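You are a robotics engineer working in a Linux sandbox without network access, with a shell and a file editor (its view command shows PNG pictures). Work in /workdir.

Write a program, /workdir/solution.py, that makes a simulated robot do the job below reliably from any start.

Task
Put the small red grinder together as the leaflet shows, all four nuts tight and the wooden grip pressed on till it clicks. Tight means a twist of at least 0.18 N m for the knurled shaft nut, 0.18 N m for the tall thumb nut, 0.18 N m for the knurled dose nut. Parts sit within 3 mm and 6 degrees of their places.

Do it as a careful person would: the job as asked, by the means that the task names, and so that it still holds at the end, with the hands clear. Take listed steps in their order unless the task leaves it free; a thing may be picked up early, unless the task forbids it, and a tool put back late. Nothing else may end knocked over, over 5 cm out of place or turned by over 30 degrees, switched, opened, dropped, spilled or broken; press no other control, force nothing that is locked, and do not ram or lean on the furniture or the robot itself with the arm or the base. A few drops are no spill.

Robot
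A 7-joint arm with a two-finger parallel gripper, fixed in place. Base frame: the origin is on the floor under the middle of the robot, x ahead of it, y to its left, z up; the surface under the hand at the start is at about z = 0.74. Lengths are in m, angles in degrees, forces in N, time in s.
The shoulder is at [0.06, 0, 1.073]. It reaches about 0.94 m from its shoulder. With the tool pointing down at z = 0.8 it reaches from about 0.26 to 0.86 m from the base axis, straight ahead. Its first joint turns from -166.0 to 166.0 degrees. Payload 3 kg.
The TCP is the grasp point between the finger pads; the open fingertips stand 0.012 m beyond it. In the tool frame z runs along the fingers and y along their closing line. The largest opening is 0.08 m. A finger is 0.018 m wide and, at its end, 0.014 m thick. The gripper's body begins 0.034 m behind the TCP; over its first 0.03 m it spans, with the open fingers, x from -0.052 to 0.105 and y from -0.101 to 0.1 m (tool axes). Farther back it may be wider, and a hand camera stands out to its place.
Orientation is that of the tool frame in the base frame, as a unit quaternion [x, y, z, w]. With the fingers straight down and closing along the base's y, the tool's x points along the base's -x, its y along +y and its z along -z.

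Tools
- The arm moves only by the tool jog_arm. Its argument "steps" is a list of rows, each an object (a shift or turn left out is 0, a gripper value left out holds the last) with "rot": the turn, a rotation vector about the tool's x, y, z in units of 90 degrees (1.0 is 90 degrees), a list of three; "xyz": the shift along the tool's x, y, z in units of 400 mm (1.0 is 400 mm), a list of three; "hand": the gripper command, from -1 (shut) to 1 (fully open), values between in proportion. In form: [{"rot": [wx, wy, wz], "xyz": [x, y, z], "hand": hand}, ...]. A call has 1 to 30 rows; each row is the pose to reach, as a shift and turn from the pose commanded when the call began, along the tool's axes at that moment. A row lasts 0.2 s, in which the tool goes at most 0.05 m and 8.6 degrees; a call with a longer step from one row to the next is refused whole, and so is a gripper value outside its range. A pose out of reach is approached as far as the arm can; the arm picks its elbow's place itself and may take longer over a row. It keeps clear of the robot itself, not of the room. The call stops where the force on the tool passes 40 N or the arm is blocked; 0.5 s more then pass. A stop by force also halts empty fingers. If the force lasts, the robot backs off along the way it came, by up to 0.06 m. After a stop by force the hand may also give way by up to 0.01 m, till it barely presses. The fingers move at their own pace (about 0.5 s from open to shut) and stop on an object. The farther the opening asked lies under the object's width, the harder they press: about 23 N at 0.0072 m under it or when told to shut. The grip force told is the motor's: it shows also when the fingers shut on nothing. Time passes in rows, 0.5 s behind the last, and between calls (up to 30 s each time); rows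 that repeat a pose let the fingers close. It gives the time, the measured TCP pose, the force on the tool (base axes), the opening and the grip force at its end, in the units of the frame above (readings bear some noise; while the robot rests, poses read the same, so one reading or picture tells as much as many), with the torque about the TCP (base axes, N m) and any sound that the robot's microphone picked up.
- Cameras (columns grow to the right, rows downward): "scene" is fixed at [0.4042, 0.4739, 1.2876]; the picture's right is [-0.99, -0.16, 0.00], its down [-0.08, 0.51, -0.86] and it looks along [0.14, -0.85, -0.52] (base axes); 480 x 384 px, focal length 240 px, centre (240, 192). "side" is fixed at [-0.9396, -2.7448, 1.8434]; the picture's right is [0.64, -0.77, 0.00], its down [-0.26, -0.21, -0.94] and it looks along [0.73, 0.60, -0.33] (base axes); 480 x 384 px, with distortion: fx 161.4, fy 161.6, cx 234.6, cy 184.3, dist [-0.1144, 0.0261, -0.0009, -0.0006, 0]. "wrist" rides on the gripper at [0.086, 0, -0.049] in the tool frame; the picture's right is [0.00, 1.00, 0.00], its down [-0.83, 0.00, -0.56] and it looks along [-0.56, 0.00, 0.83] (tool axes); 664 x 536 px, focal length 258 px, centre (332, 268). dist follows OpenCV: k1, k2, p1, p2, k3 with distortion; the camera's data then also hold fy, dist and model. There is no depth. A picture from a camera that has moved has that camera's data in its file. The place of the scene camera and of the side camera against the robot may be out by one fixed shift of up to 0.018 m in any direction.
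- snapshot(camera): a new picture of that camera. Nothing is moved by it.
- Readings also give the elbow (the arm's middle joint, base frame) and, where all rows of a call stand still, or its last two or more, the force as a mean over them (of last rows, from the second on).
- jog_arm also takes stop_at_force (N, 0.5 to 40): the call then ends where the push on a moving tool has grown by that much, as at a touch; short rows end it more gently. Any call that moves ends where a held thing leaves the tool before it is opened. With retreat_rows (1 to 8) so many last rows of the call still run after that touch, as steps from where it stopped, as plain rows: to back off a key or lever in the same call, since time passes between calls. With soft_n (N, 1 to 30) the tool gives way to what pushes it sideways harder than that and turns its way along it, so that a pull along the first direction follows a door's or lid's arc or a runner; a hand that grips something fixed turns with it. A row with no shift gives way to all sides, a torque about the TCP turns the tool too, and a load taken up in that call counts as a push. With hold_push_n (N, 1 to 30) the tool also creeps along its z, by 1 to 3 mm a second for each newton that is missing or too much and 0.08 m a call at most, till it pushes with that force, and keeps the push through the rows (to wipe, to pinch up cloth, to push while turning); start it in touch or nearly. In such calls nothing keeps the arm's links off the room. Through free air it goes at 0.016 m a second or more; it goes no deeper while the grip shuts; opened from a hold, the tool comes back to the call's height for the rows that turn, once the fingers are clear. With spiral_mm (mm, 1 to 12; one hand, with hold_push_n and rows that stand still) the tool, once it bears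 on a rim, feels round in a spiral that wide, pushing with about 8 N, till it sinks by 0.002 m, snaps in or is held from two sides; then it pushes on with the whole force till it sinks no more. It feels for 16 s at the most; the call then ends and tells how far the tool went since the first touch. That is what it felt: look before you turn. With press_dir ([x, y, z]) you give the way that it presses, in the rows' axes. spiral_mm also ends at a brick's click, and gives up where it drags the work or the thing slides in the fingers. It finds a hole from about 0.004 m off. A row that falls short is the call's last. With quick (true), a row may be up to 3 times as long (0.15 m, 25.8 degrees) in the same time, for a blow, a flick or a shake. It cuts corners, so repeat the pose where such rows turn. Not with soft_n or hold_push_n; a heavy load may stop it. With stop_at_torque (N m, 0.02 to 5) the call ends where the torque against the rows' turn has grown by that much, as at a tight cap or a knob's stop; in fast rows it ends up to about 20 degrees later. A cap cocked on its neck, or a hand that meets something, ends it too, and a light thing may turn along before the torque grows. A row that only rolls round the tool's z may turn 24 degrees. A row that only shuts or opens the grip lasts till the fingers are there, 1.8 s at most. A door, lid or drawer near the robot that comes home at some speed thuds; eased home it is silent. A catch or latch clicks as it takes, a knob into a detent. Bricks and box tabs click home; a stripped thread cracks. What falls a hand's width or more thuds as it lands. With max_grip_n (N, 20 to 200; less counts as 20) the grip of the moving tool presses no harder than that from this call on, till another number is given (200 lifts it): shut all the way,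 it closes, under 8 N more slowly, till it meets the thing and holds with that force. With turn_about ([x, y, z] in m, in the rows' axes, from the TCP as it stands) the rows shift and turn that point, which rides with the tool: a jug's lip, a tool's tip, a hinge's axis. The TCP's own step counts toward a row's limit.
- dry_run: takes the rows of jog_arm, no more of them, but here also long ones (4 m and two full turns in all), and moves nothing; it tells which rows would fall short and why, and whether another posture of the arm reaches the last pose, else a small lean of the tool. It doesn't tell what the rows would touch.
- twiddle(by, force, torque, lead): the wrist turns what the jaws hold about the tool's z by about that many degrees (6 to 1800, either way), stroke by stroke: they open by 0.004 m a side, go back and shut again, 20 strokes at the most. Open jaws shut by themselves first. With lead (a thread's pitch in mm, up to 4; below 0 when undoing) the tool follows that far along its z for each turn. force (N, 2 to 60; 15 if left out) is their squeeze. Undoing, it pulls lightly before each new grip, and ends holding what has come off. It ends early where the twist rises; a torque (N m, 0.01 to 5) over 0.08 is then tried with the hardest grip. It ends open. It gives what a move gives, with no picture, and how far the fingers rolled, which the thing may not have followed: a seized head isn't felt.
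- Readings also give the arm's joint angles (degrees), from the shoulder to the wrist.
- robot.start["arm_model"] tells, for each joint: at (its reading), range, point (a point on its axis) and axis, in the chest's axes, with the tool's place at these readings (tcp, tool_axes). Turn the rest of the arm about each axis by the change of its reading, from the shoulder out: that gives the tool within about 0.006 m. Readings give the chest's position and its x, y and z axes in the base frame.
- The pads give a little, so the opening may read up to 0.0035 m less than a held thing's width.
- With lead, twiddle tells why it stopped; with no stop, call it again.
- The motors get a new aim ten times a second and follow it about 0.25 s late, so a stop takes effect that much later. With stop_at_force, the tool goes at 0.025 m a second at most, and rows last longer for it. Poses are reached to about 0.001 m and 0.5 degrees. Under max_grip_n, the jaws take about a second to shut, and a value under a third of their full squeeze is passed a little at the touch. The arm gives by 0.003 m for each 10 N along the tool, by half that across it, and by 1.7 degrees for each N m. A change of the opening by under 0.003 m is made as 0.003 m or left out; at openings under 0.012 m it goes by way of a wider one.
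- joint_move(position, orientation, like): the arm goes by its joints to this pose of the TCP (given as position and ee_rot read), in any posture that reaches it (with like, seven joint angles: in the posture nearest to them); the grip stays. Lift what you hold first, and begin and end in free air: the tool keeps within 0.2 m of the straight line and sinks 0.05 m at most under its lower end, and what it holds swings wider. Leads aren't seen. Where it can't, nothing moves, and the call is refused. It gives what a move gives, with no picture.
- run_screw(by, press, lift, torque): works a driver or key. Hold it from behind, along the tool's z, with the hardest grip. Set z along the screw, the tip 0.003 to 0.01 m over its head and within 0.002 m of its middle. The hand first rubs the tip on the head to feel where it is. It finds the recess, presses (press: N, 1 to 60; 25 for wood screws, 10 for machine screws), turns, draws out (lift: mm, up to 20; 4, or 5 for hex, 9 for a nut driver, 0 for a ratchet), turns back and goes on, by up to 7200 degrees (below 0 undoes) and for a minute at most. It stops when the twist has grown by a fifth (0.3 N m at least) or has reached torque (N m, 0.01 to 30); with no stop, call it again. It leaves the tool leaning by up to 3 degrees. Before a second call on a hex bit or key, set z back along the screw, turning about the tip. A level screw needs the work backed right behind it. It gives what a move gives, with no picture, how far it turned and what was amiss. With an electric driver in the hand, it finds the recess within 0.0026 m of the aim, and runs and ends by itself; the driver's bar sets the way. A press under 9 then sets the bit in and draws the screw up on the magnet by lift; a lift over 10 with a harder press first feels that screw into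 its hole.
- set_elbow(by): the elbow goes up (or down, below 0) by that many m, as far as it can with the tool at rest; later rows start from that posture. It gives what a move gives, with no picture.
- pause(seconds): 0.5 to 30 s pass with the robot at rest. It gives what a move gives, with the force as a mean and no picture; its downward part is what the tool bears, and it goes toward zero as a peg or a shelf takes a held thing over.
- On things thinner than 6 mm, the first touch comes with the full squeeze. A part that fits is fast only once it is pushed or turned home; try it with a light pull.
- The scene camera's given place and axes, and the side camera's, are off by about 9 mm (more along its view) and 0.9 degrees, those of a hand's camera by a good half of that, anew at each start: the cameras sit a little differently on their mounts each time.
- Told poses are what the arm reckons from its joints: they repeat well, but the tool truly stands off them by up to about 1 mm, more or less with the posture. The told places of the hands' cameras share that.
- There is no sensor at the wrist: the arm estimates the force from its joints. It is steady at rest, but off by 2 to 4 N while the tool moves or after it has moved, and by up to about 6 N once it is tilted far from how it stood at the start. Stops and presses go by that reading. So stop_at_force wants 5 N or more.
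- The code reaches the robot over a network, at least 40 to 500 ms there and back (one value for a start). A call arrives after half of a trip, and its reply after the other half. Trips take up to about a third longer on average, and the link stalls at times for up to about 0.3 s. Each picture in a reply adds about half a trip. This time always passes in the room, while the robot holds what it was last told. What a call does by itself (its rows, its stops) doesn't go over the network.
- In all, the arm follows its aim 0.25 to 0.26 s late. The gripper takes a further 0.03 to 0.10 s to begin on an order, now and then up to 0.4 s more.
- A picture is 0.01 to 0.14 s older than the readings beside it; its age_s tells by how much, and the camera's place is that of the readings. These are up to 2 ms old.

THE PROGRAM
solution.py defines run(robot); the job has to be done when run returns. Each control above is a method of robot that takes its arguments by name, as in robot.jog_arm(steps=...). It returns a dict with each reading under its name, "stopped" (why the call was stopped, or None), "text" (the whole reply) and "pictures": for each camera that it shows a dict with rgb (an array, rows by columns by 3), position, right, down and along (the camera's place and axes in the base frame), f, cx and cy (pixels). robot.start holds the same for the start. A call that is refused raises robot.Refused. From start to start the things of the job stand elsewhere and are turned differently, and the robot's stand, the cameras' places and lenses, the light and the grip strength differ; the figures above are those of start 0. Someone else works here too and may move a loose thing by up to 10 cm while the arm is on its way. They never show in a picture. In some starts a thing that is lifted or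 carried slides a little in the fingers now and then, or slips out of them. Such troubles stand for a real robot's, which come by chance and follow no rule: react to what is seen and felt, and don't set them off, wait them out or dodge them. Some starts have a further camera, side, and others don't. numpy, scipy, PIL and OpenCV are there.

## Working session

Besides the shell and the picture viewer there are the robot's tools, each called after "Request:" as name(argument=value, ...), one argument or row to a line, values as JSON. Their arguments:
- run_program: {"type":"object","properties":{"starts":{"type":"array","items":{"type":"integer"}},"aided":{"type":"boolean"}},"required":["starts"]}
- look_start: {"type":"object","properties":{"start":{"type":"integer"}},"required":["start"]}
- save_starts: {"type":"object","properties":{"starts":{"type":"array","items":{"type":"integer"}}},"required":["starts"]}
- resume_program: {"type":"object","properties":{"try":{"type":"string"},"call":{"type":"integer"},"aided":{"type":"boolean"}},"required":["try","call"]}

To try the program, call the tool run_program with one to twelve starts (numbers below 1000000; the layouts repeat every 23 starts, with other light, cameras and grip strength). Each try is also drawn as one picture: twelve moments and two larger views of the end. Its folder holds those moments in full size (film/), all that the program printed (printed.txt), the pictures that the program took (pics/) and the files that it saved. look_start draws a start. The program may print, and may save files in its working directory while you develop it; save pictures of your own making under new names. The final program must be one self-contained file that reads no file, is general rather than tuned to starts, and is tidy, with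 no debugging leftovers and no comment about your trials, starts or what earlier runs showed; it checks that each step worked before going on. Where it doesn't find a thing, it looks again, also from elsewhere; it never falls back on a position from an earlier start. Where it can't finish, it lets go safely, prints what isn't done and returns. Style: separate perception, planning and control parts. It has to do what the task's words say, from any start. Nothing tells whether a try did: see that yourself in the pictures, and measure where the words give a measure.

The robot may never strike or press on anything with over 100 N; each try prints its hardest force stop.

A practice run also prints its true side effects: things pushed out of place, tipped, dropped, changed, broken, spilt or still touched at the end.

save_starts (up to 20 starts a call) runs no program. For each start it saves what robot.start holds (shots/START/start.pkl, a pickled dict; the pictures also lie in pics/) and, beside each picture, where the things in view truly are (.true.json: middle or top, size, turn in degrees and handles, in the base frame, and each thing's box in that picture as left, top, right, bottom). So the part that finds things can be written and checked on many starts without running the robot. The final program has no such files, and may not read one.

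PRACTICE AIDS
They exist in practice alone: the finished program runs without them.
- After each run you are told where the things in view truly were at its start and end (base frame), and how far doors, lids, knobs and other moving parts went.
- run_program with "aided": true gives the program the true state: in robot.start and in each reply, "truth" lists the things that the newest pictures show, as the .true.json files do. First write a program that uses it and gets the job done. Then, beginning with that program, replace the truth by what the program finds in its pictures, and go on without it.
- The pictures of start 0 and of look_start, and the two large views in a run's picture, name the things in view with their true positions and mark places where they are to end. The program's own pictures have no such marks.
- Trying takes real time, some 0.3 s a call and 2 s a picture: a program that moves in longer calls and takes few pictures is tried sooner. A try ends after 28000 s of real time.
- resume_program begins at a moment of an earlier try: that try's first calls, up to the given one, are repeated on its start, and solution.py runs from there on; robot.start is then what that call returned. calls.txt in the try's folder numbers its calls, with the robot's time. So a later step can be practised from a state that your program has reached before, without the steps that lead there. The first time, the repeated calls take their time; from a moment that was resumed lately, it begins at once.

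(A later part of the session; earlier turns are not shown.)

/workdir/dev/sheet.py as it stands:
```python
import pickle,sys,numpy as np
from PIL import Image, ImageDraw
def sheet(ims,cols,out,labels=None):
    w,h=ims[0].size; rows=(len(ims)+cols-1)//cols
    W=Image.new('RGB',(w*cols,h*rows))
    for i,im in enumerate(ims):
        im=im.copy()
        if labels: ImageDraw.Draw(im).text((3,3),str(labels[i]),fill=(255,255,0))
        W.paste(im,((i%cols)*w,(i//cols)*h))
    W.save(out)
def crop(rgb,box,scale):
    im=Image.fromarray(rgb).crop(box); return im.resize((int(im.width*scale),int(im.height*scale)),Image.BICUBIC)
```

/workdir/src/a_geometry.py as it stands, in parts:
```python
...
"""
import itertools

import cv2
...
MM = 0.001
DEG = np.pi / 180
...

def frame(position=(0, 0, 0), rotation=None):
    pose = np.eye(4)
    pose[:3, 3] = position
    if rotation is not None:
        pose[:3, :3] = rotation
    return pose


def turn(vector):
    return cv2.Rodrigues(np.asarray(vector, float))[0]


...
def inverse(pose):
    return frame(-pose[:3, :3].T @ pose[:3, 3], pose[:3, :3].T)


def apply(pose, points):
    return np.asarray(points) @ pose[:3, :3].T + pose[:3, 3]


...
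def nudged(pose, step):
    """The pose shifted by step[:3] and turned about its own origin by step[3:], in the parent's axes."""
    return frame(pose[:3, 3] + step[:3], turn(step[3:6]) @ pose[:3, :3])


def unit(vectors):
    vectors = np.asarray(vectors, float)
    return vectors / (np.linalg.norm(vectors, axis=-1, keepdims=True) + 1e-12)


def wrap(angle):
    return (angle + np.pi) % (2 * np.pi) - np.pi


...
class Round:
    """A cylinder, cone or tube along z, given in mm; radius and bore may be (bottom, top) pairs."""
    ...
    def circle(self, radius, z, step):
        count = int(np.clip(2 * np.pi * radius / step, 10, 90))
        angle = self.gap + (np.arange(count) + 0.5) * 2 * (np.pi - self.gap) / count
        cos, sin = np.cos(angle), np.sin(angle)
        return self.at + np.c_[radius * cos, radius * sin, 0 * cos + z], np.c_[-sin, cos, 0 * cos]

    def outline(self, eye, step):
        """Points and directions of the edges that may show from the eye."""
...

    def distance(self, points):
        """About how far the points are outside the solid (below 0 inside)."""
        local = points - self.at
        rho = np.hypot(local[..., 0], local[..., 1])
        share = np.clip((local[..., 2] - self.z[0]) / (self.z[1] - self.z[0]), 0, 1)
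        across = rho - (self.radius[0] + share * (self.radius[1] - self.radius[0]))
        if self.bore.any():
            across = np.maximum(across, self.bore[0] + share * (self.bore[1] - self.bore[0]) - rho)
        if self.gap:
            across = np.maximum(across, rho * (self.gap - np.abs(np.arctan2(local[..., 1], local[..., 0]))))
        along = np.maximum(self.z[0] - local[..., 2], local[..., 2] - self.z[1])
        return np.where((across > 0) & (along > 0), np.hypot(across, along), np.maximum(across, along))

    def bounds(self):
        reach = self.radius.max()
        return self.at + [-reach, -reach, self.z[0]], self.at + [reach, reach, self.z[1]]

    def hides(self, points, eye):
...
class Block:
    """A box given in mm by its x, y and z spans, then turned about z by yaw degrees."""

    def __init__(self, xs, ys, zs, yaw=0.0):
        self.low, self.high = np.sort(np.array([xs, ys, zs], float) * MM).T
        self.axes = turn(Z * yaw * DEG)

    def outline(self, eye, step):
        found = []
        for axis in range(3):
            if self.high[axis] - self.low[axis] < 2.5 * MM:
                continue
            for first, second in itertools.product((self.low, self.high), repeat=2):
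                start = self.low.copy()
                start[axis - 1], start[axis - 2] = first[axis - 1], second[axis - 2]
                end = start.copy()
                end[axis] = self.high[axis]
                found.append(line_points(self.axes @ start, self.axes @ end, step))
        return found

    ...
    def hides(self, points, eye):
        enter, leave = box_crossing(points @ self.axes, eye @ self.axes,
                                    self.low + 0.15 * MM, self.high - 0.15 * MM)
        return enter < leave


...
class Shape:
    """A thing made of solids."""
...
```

View /workdir/v/a.png

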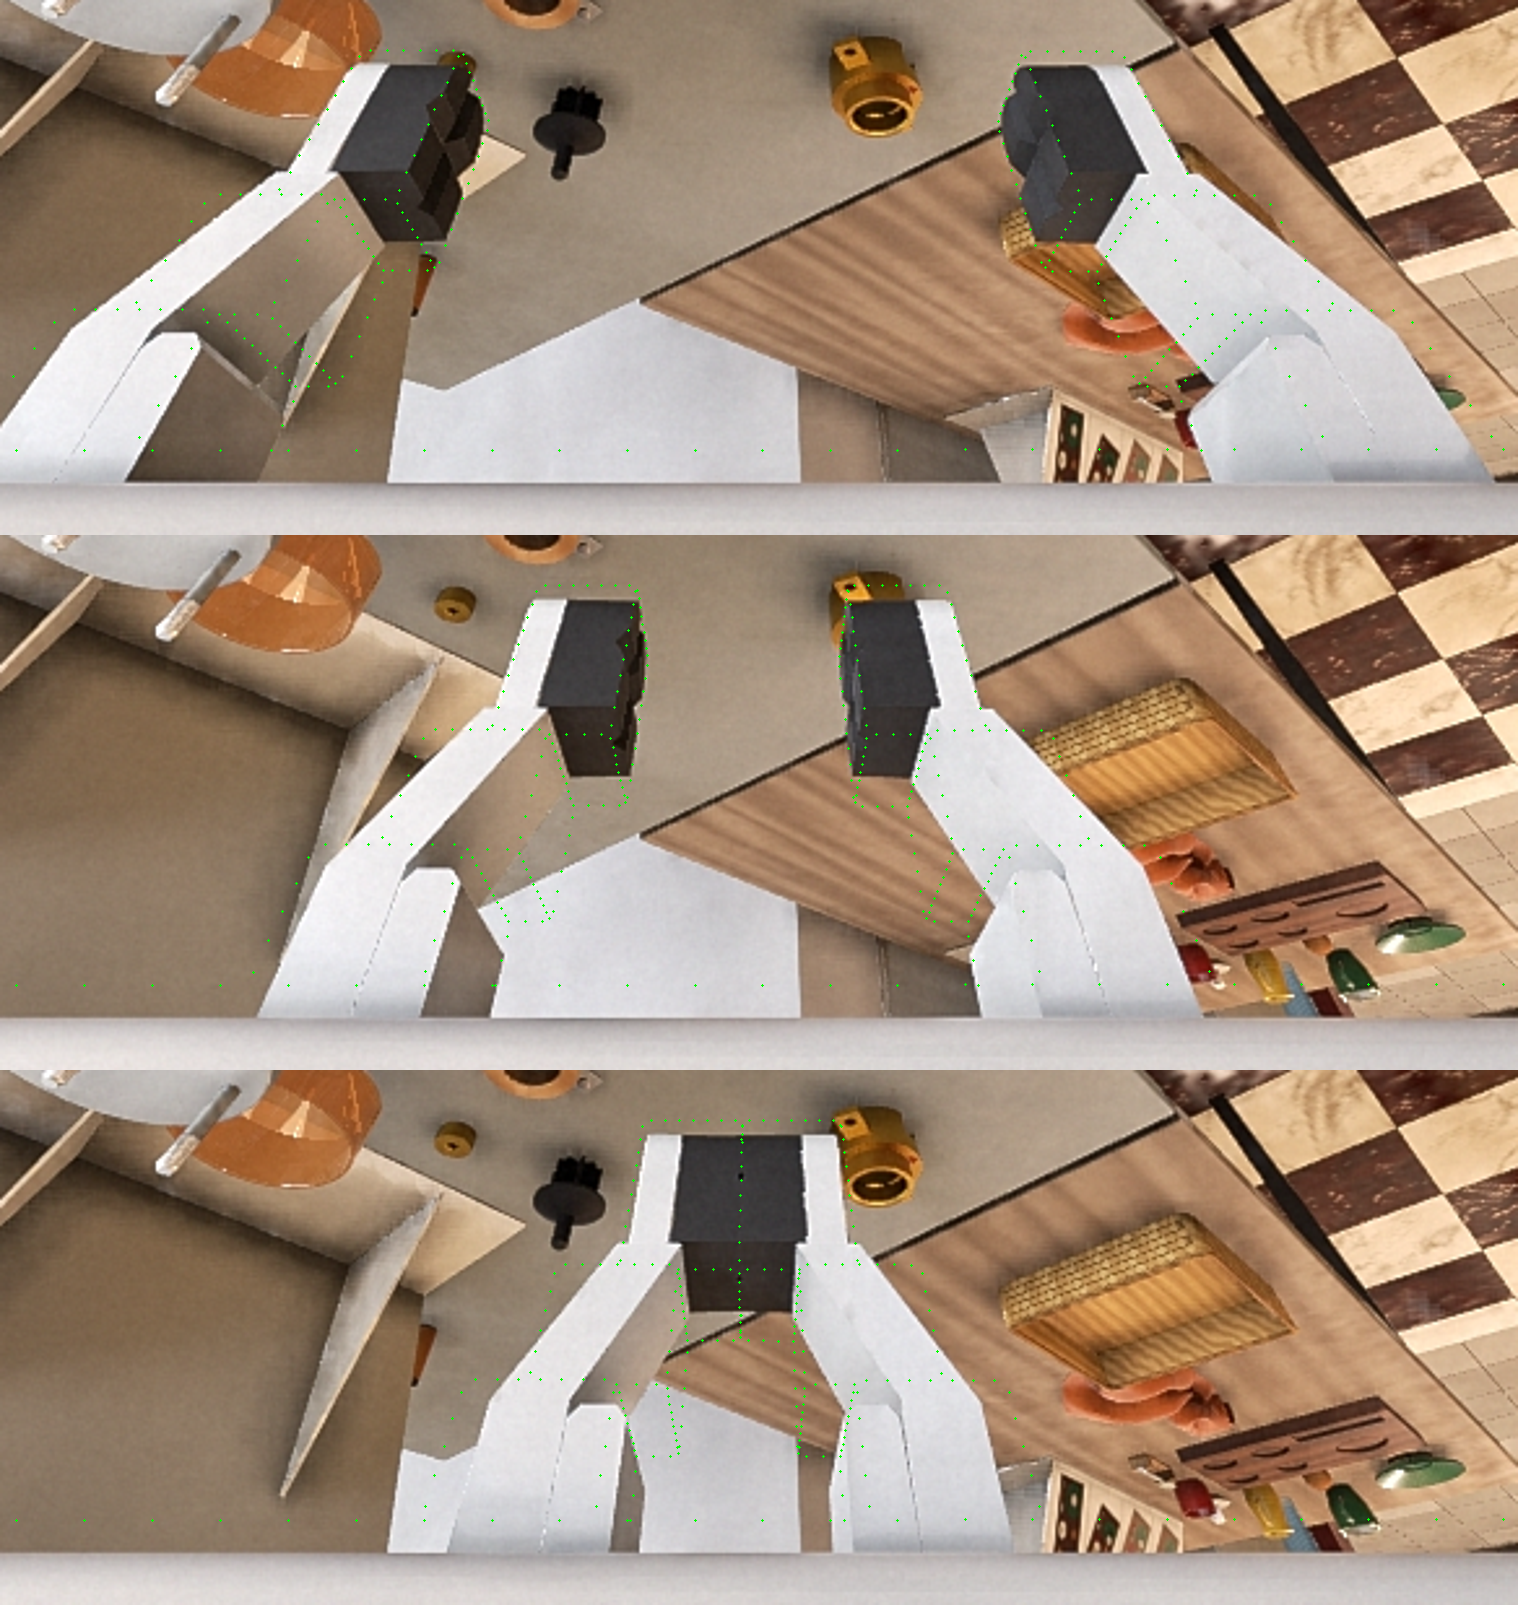

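```bash
cd /workdir
python3 - <<'EOF'
s=open('src/a_geometry.py').read()
s=s.replace('''    def bounds(self):
        reach = self.radius.max()''','''    def skin(self, step):
        """Points all over the surface."""
        corners = np.array([[self.bore[0], self.z[0]], [self.radius[0], self.z[0]],
                            [self.radius[1], self.z[1]], [self.bore[1], self.z[1]], [self.bore[0], self.z[0]]])
        rings = []
        for start, end in zip(corners, corners[1:]):
            for radius, z in np.linspace(start, end, int(np.linalg.norm(end - start) / step) + 2)[:-1]:
                angle = np.linspace(self.gap, 2 * np.pi - self.gap, int(2 * np.pi * radius / step) + 2)
                rings.append(np.c_[radius * np.cos(angle), radius * np.sin(angle), 0 * angle + z])
        return self.at + np.vstack(rings)

    def bounds(self):
        reach = self.radius.max()''')
s=s.replace('''    def bounds(self):
        corners = np.array(list''','''    def skin(self, step):
        ticks = [np.linspace(low, high, int((high - low) / step) + 2) for low, high in zip(self.low, self.high)]
        faces = [np.meshgrid(*(tick[[0, -1]] if index == axis else tick for index, tick in enumerate(ticks)))
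                 for axis in range(3)]
        return np.vstack([np.stack(face, axis=-1).reshape(-1, 3) for face in faces]) @ self.axes.T

    def bounds(self):
        corners = np.array(list''')
s=s.replace('''    def distance(self, points):
        return np.min([solid''','''    @functools.lru_cache(maxsize=None)
    def skin(self, step):
        return np.vstack([solid.skin(step) for solid in self.solids])

    def distance(self, points):
        return np.min([solid''')
s=s.replace("import itertools\n","import functools\nimport itertools\n")
s=s.replace('''    def __init__(self, xs, ys, zs, yaw=0.0):
''','''    def __init__(self, xs, ys, zs, yaw=0.0, edges="xyz"):
        self.edges = edges
''').replace("if self.high[axis] - self.low[axis] < 2.5 * MM:","if \"xyz\"[axis] not in self.edges or self.high[axis] - self.low[axis] < 2.5 * MM:")
open('src/a_geometry.py','w').write(s)
EOF
cat > src/b_kit.py <<'EOF'


# The grinder's frame has its origin on the table under the burr shaft, x toward the doser and y
# toward the lever. A part's frame has its origin in the middle of its foot, z up as it is fitted.

TABLE = 0.74

BODY = Shape(
    Block((-73, 198), (-73.7, 73.7), (0, 16)),
    Round(16, 133, 66, rims="b"), Round(133, 145, 66.8),
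    Round(145, 160, 4.7, rims="b"), Round(160, 174, 3.9, rims="t"),
    *(Round(145, 189, 3.8, at=(0, side * 54)) for side in (1, -1)),
    Block((62.2, 70.2), (-14.3, 14.3), (100, 176.4)), Block((31.5, 62.2), (-10.7, 10.7), (145, 162.5)),
    Round(86, 100, 48, at=(112, 0), rims="b"), Round(100, 108, 48, bore=45.3, at=(112, 0), rims="t"),
    Round(100, 157, 4, at=(112, 0)),
    Block((103.4, 120.6), (40, 100), (85, 90)), Round(90, 102, 2.8, at=(112, 90)),
    *(Block((72, 180), (side * 51.2, side * 60.2), (16, 24), edges="x") for side in (1, -1)),
    *(Block((-10, 10), (side * 73, side * 97), (0, 3), edges="") for side in (1, -1)))

PAD_MIDDLE = 3.4 * MM


def hand_shape(opening):
    """The fingers and the edge of the hand, as far as the wrist camera can see them."""
    half = opening / 2 / MM
    return Shape(*(Block((-width, width), (side * (half + inner), side * (half + outer)), span)
                   for side in (1, -1)
                   for width, inner, outer, span in ((9, 0, 14, (-6, 12)), (10.5, 7, 21, (-19, -4)),
                                                     (11, 13, 27, (-34, -16)))),
                 Block((-22, 22), (-102, 102), (-34, -60)))
EOF
cat > src/c_view.py <<'EOF'


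# ======================================================================================
# Perception
# ======================================================================================

class Mount:
    """Where the wrist camera sits: as told against the tool, and how far the truth is from that."""

    def __init__(self):
        self.samples = []
        self.told = np.eye(4)
        self.error = np.eye(4)

    def note(self, tool, camera):
        self.samples.append(inverse(tool) @ camera)
        stack = np.array(self.samples)
        self.told = frame(np.median(stack[:, :3, 3], axis=0), Rotation.from_matrix(stack[:, :3, :3]).mean().as_matrix())

    @property
    def true(self):
        return self.told @ self.error


class View:
    """One picture of the wrist camera."""

    def __init__(self, picture, tool, opening, mount):
        self.focal = float(picture["f"])
        self.centre = np.array([picture["cx"], picture["cy"]]) - 0.5
        self.rgb = np.ascontiguousarray(picture["rgb"], np.uint8)
        if picture.get("dist") is not None:
            lens = np.array([[self.focal, 0, self.centre[0]], [0, picture.get("fy", self.focal), self.centre[1]], Z])
            plain = np.array([[self.focal, 0, self.centre[0]], [0, self.focal, self.centre[1]], Z])
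            self.rgb = cv2.undistort(self.rgb, lens, np.array(picture["dist"], float), None, plain)
        left, _, right = np.linalg.svd(np.c_[picture["right"], picture["down"], picture["along"]])
        self.told = frame(picture["position"], left @ right)
        self.opening = opening
        self.mount = mount
        mount.note(tool, self.told)

    @property
    def camera(self):
        return self.told @ self.mount.error

    @property
    def tool(self):
        return self.told @ inverse(self.mount.told)

    @functools.cached_property
    def tones(self):
        """The picture on a scale on which grain is about even from dark to light."""
        return cv2.GaussianBlur(np.sqrt(self.rgb.astype(np.float32) + 8), (0, 0), 0.6)

    def pixels(self, in_camera):
        return self.focal * in_camera[..., :2] / np.maximum(in_camera[..., 2:], 1e-3) + self.centre

    def project(self, points):
        return self.pixels(apply(inverse(self.camera), points))

    def paint(self, canvas, shape, pose):
        """Fills the shape's silhouette on the canvas."""
        for solid in shape.solids:
            points = apply(inverse(self.camera) @ pose, solid.hull())
            if points[:, 2].max() > 0.01:
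                hull = cv2.convexHull(np.clip(self.pixels(points[points[:, 2] > 0.01]), -4000, 4000).astype(np.float32))
                cv2.fillConvexPoly(canvas, np.round(hull * 8).astype(np.int32), 1, shift=3)
        return canvas

    @functools.cached_property
    def clear(self):
        """The pixels that the hand does not cover."""
        hand = self.paint(np.zeros(self.rgb.shape[:2], np.uint8), hand_shape(self.opening), self.tool)
        reach = 5 if self.mount.error[:3, 3].any() else 51
        clear = 1 - cv2.dilate(hand, np.ones((reach, reach), np.uint8))
        clear[:3], clear[-3:], clear[:, :3], clear[:, -3:] = 0, 0, 0, 0
        return clear

    def shows(self, pixels):
        return sample(self.clear, pixels, cv2.INTER_NEAREST) > 0


def sample(image, pixels, interpolation=cv2.INTER_LINEAR):
    """The image at the given pixel places; 0 outside it."""
    pixels = np.clip(pixels, -9999, 9999).astype(np.float32)
    if pixels.size == 0:
        return np.zeros(pixels.shape[:-1] + image.shape[2:], image.dtype)
    grid = pixels if pixels.ndim == 3 else pixels.reshape(1, -1, 2)
    return cv2.remap(image, grid, None, interpolation).reshape(pixels.shape[:-1] + image.shape[2:])


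def visible_outline(view, shape, pose, screens=(), spacing=3.0):
    """The shape's visible edge points in the camera's frame, with their pixels and picture normals."""
    placed = inverse(view.camera) @ pose
    distance = np.linalg.norm(apply(placed, shape.middle))
    points, ways = shape.outline(inverse(placed)[:3, 3], spacing * distance / view.focal)
    in_camera = apply(placed, points)
    pixels = view.pixels(in_camera)
    ways = view.pixels(apply(placed, points + ways * 1e-4)) - pixels
    keep = view.shows(pixels) & (in_camera[:, 2] > 0.02)
    for other, other_pose in screens:
        local = inverse(other_pose) @ view.camera
        keep[keep] = ~other.hides(apply(local, in_camera[keep]), local[:3, 3])
    return in_camera[keep], pixels[keep], unit(np.c_[-ways[:, 1], ways[:, 0]])[keep]


def edge_offsets(view, pixels, normals, reach):
    """How far along the normals the picture's edges lie from the pixels, and how much to trust each."""
    ticks = np.arange(-reach - 1, reach + 1.01, 0.25)
    across = pixels[:, None] + ticks[:, None] * normals[:, None]
    along = np.c_[-normals[:, 1], normals[:, 0]][:, None]
    profile = sum(sample(view.tones, across + side * along, cv2.INTER_CUBIC) for side in (-1, 0, 1)) / 3
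    slope = np.linalg.norm(profile[:, 4:] - profile[:, :-4], axis=2)
    ticks = ticks[3:-3]
    before, here, after = slope[:, :-2], slope[:, 1:-1], slope[:, 2:]
    merit = np.where((here >= before) & (here > after), np.minimum(here, 3), 0) * np.exp(-(ticks / reach) ** 2)
    best = np.arange(len(pixels)), merit.argmax(axis=1)
    bend = before[best] - 2 * here[best] + after[best] - 1e-9
    offsets = ticks[best[1]] + 0.25 * np.clip(0.5 * (before[best] - after[best]) / bend, -1, 1)
    return offsets, np.clip((here[best] - 0.2) / 0.6, 0, 1) * (merit[best] > 0)


def fit(shape, pose, views, spread, reaches=(4, 2.5, 1.5), screens=(), axes=np.eye(3), mount_spread=None):
    """Moves the pose till the shape's edges lie on those of the views.

    spread is the doubt about the three shifts and three turns along the given axes; 0 holds one fast.
    With mount_spread the camera's mount is fitted as well.
    """
    spread = np.r_[spread, np.zeros(6) if mount_spread is None else mount_spread]
    moved = np.zeros(12)
    for reach in reaches:
        slopes, offsets, trust = [], [], []
        for view in views:
            points, pixels, normals = visible_outline(view, shape, pose, screens)
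            if not len(points):
                continue
            pull = view.focal / points[:, 2:] * np.c_[normals, -(normals * points[:, :2]).sum(axis=1) / points[:, 2]]
            world_pull = pull @ view.camera[:3, :3].T
            lever = apply(view.camera, points) - pose[:3, 3]
            slopes.append(np.c_[world_pull @ axes, np.cross(lever, world_pull) @ axes, -pull, -np.cross(points, pull)])
            offset, weight = edge_offsets(view, pixels, normals, reach)
            offsets.append(offset)
            trust.append(weight)
        if not slopes:
            break
        slopes, offsets, trust = np.vstack(slopes) * spread, np.concatenate(offsets), np.concatenate(trust)
        step = np.zeros(12)
        for width in (0.8, 0.6, 0.45, 0.3, 0.25, 0.25):
            weighted = slopes.T * trust / (1 + ((offsets - slopes @ step) / (width * reach)) ** 2)
            step = np.linalg.solve(weighted @ slopes + np.eye(12), weighted @ offsets - moved)
        moved += step
        step *= spread
        pose = nudged(pose, np.r_[axes @ step[:3], axes @ step[3:6]])
        if mount_spread is not None:
            views[0].mount.error = views[0].mount.error @ frame(step[6:9], turn(step[9:]))
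    return pose


def grain_field(tones):
    """Edge directions as doubled-angle vectors whose length saturates with contrast."""
    dx, dy = cv2.Sobel(tones, cv2.CV_32F, 1, 0, scale=0.125), cv2.Sobel(tones, cv2.CV_32F, 0, 1, scale=0.125)
    add = np.ones((1, 3), np.float32)
    xx, yy, xy = cv2.transform(dx * dx, add), cv2.transform(dy * dy, add), cv2.transform(dx * dy, add)
    return np.dstack([xx - yy, 2 * xy]) / (xx + yy + 0.3 ** 2)[..., None]


def doubled(normals):
    return np.c_[normals[:, 0] ** 2 - normals[:, 1] ** 2, 2 * normals[:, 0] * normals[:, 1]]
EOF
python3 - <<'EOF'
s=open('/workdir/src/a_geometry.py').read()
s=s.replace('''    def bounds(self):
        reach = self.radius.max()''','''    def hull(self):
        angle = np.linspace(0, 2 * np.pi, 24, endpoint=False)
        return self.at + np.vstack([np.c_[radius * np.cos(angle), radius * np.sin(angle), 0 * angle + z]
                                    for radius, z in zip(self.radius, self.z)])

    def bounds(self):
        reach = self.radius.max()''')
s=s.replace('''    def bounds(self):
        corners = np.array(list(itertools.product(*zip(self.low, self.high)))) @ self.axes.T
        return corners.min(axis=0), corners.max(axis=0)
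''','''    def hull(self):
        return np.array(list(itertools.product(*zip(self.low, self.high)))) @ self.axes.T

    def bounds(self):
        return self.hull().min(axis=0), self.hull().max(axis=0)
''')
open('/workdir/src/a_geometry.py','w').write(s)
EOF
cat > src/e_chain.py <<'EOF'


# ======================================================================================
# Planning
# ======================================================================================

class Chain:
    """The arm's kinematics, for many postures at once."""

    def __init__(self, start):
        model = start["arm_model"]
        chest = frame(start["chest position"], np.array(start["chest axes"], float).T)
        self.rest = np.radians(model["at"])
        self.low, self.high = np.radians(model["range"]).T
        self.points = apply(chest, model["point"])
        self.axes = unit(np.array(model["axis"]) @ chest[:3, :3].T)
        self.tool = chest @ frame(model["tcp"], Rotation.from_matrix(np.array(model["tool_axes"]).T).as_matrix())
        self.shoulder = self.points[1]
        self.cross = np.array([np.cross(np.eye(3), axis) for axis in self.axes])

    def forward(self, joints):
        """The tool's poses, and the joints' points and axes."""
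        rotation, shift = np.tile(np.eye(3), (len(joints), 1, 1)), np.zeros((len(joints), 3))
        points, axes = [], []
        for angle, point, axis, cross in zip((joints - self.rest).T, self.points, self.axes, self.cross):
            points.append(rotation @ point + shift)
            axes.append(rotation @ axis)
            angle = angle[:, None, None]
            rotation = rotation @ (np.eye(3) + np.sin(angle) * cross + (1 - np.cos(angle)) * (cross @ cross))
            shift = points[-1] - rotation @ point
        poses = np.tile(np.eye(4), (len(joints), 1, 1))
        poses[:, :3, :3], poses[:, :3, 3] = rotation, shift
        return poses @ self.tool, np.stack(points, axis=1), np.stack(axes, axis=1)

    def seeds(self, poses):
        """Elbow-up postures that face the poses and have about their roll."""
        wrists = poses[:, :3, 3] - 0.2 * poses[:, :3, 2] - self.shoulder
        joints = np.tile(np.radians([0.0, 25, 0, 100, 0, 70, 0]), (len(poses), 1))
        joints[:, 0] = np.arctan2(wrists[:, 1], wrists[:, 0])
        relative = self.forward(joints)[0][:, :3, :3].transpose(0, 2, 1) @ poses[:, :3, :3]
        roll = np.arctan2(relative[:, 1, 0] - relative[:, 0, 1], relative[:, 0, 0] + relative[:, 1, 1])
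        middle = (self.low[6] + self.high[6]) / 2
        joints[:, 6] = middle + wrap(roll - middle)
        return joints

    def solve(self, poses, seeds=None):
        """Postures for the poses, and the room (radians) that each leaves to a limit; below 0 if none."""
        joints = self.seeds(poses) if seeds is None else np.array(np.broadcast_to(seeds, (len(poses), 7)))
        low = self.low.copy()
        low[3] = 28 * DEG
        liked = joints.copy()
        for count in range(30):
            reached, points, axes = self.forward(joints)
            miss = np.c_[poses[:, :3, 3] - reached[:, :3, 3], 0.3 * Rotation.from_matrix(
                poses[:, :3, :3] @ reached[:, :3, :3].transpose(0, 2, 1)).as_rotvec()]
            slope = np.concatenate([np.cross(axes, reached[:, None, :3, 3] - points), 0.3 * axes], axis=2)
            drift = (liked - joints) * np.array([0, 0, 0.3, 0, 0.1, 0, 0]) * (count < 20)
            square = slope.transpose(0, 2, 1) @ slope + np.eye(6) * (2e-3 if count < 10 else 2e-5)
            wanted = miss - np.einsum("nji,nj->ni", slope, drift)
            step = drift + (slope @ np.linalg.solve(square, wanted[..., None]))[..., 0]
            step /= np.maximum(1, np.abs(step).max(axis=1, keepdims=True) / 0.4)
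            joints = np.clip(joints + step, low, self.high)
        room = np.minimum(joints - low, self.high - joints).min(axis=1)
        return joints, np.where(np.linalg.norm(miss, axis=1) < 0.3 * MM, room, -1.0)
EOF
cat > dev/lib.py <<'EOF'
import sys,glob,pickle,time,json,os
sys.path[:0]=['dev']
_src=''.join(open(f).read() for f in sorted(glob.glob('src/*.py')))
open('dev/_all.py','w').write(_src)
from _all import *
from sheet import *
np.set_printoptions(precision=3,suppress=True,linewidth=160)
def tool_of(r): return frame(r['position'],Rotation.from_quat(r['ee_rot']).as_matrix())
def draw(view,items,scale=2,box=None):
    box=box or (0,0,664,536); im=np.array(crop(view.rgb,box,scale))
    for sh,T,*lab in items:
        _,px,_=visible_outline(view,sh,T)
        for u,v in (px-box[:2]+.5)*scale-.5: cv2.circle(im,(int(round(u)),int(round(v))),1 if scale>1.9 else 0,(0,255,0),-1)
        if lab and len(px): cv2.putText(im,str(lab[0]),tuple(((px.min(0)-box[:2])*scale).astype(int)),0,0.45,(255,255,0),1)
    return Image.fromarray(im)
EOF
cat > dev/t_chain.py <<'EOF'
from lib import *
st=pickle.load(open('shots/0/start.pkl','rb')); ch=Chain(st)
A=pickle.load(open('runs/004_start0/shots.pkl','rb'))+pickle.load(open('runs/005_start0/shots.pkl','rb'))
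q=np.radians([s['read']['joint angles'] for s in A]); T=np.array([tool_of(s['read']) for s in A])
F=ch.forward(q)[0]; print('fk err mm',np.abs(F[:,:3,3]-T[:,:3,3]).max(0)*1000)
t=time.time(); j,room=ch.solve(T); print(time.time()-t,(room>0).mean())
for k in range(0,len(A),6): print(np.degrees(j[k]).round(),np.degrees(q[k]).round(),np.degrees(room[k]).round())
t=time.time(); ch.solve(np.tile(T,(10,1,1))); print(time.time()-t)
EOF
python3 dev/t_chain.py
```

```text
fk err mm [0.981 1.368 0.841]
0.01610422134399414 0.9344262295081968
[-31.  -6.  -0. 120.   5.  85.  13.] [-29.  -6.  -2. 120.   4.  85.  13.] 54.0
[-35.  37.   1.  80.   5.  97.   9.] [-13.  40. -30.  79.  20. 100.  -0.] 52.0
[ 10.  36.   0. 105.   1.  43.  10.] [ 28.  38. -18. 104.  17.  45.   0.] 63.0
[-57.  18.   1. 137.   4.  28.  29.] [-36.  19. -19. 137.  18.  30.  20.] 37.0
[ -2.  32.  -0. 111.  -0.  41.  -2.] [ 10.  33. -13. 110.  11.  42.  -9.] 63.0
[  0. -37.   0. 156.  -0.  60.  -0.] [-32. -42.  31. 155.  22.  64. -19.] 18.0
[ -58.   13.    4.  123.   51.   64. -131.] [ -60.   14.    6.  123.   51.   64. -131.] 51.0
[ 24.  41. -11.  97. -33.  35.  93.] [ 54.  53. -45.  99.  15.  31.  64.] 26.0
[-87.  18.   3. 173.  -9. -33.  -6.] [-154.  -59.  106.  165.  130.   50.  -87.] -57.0
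[-15.  46.  -5. 101.  -4.   6.  12.] [  4.  50. -21.  98.  43.  10. -22.] 39.0
[  7.  38.  -4. 101. -17.  60. -35.] [ -5.  38.  10. 100. -27.  63. -29.] 61.0
0.0912322998046875
```

```bash
cd /workdir && ls && ls src dev runs shots && wc -l src/*.py dev/*.py
```

```text
dev
pics
runs
shots
solution.py
src
start0
v
dev:
_all.py
arm0.py
ba.py
base.py
body0.pkl
dims.py
e1.py
e2.py
e3.py
fit_body.py
fit_fing.py
fit_parts.py
lib.py
sheet.py
t_chain.py
tri.py

runs:
002_start1
003_start0
004_start0
005_start0
006_start0

shots:
0
1
10
11
2
3
4
5
6
7
8
9

src:
a_geometry.py
b_kit.py
c_view.py
e_chain.py
  234 src/a_geometry.py
   30 src/b_kit.py
  168 src/c_view.py
   64 src/e_chain.py
  496 dev/_all.py
   41 dev/arm0.py
   47 dev/ba.py
   28 dev/base.py
   72 dev/dims.py
   29 dev/e1.py
   35 dev/e2.py
   29 dev/e3.py
   23 dev/fit_body.py
   12 dev/fit_fing.py
   29 dev/fit_parts.py
   15 dev/lib.py
   12 dev/sheet.py
    8 dev/t_chain.py
   37 dev/tri.py
 1409 total
```

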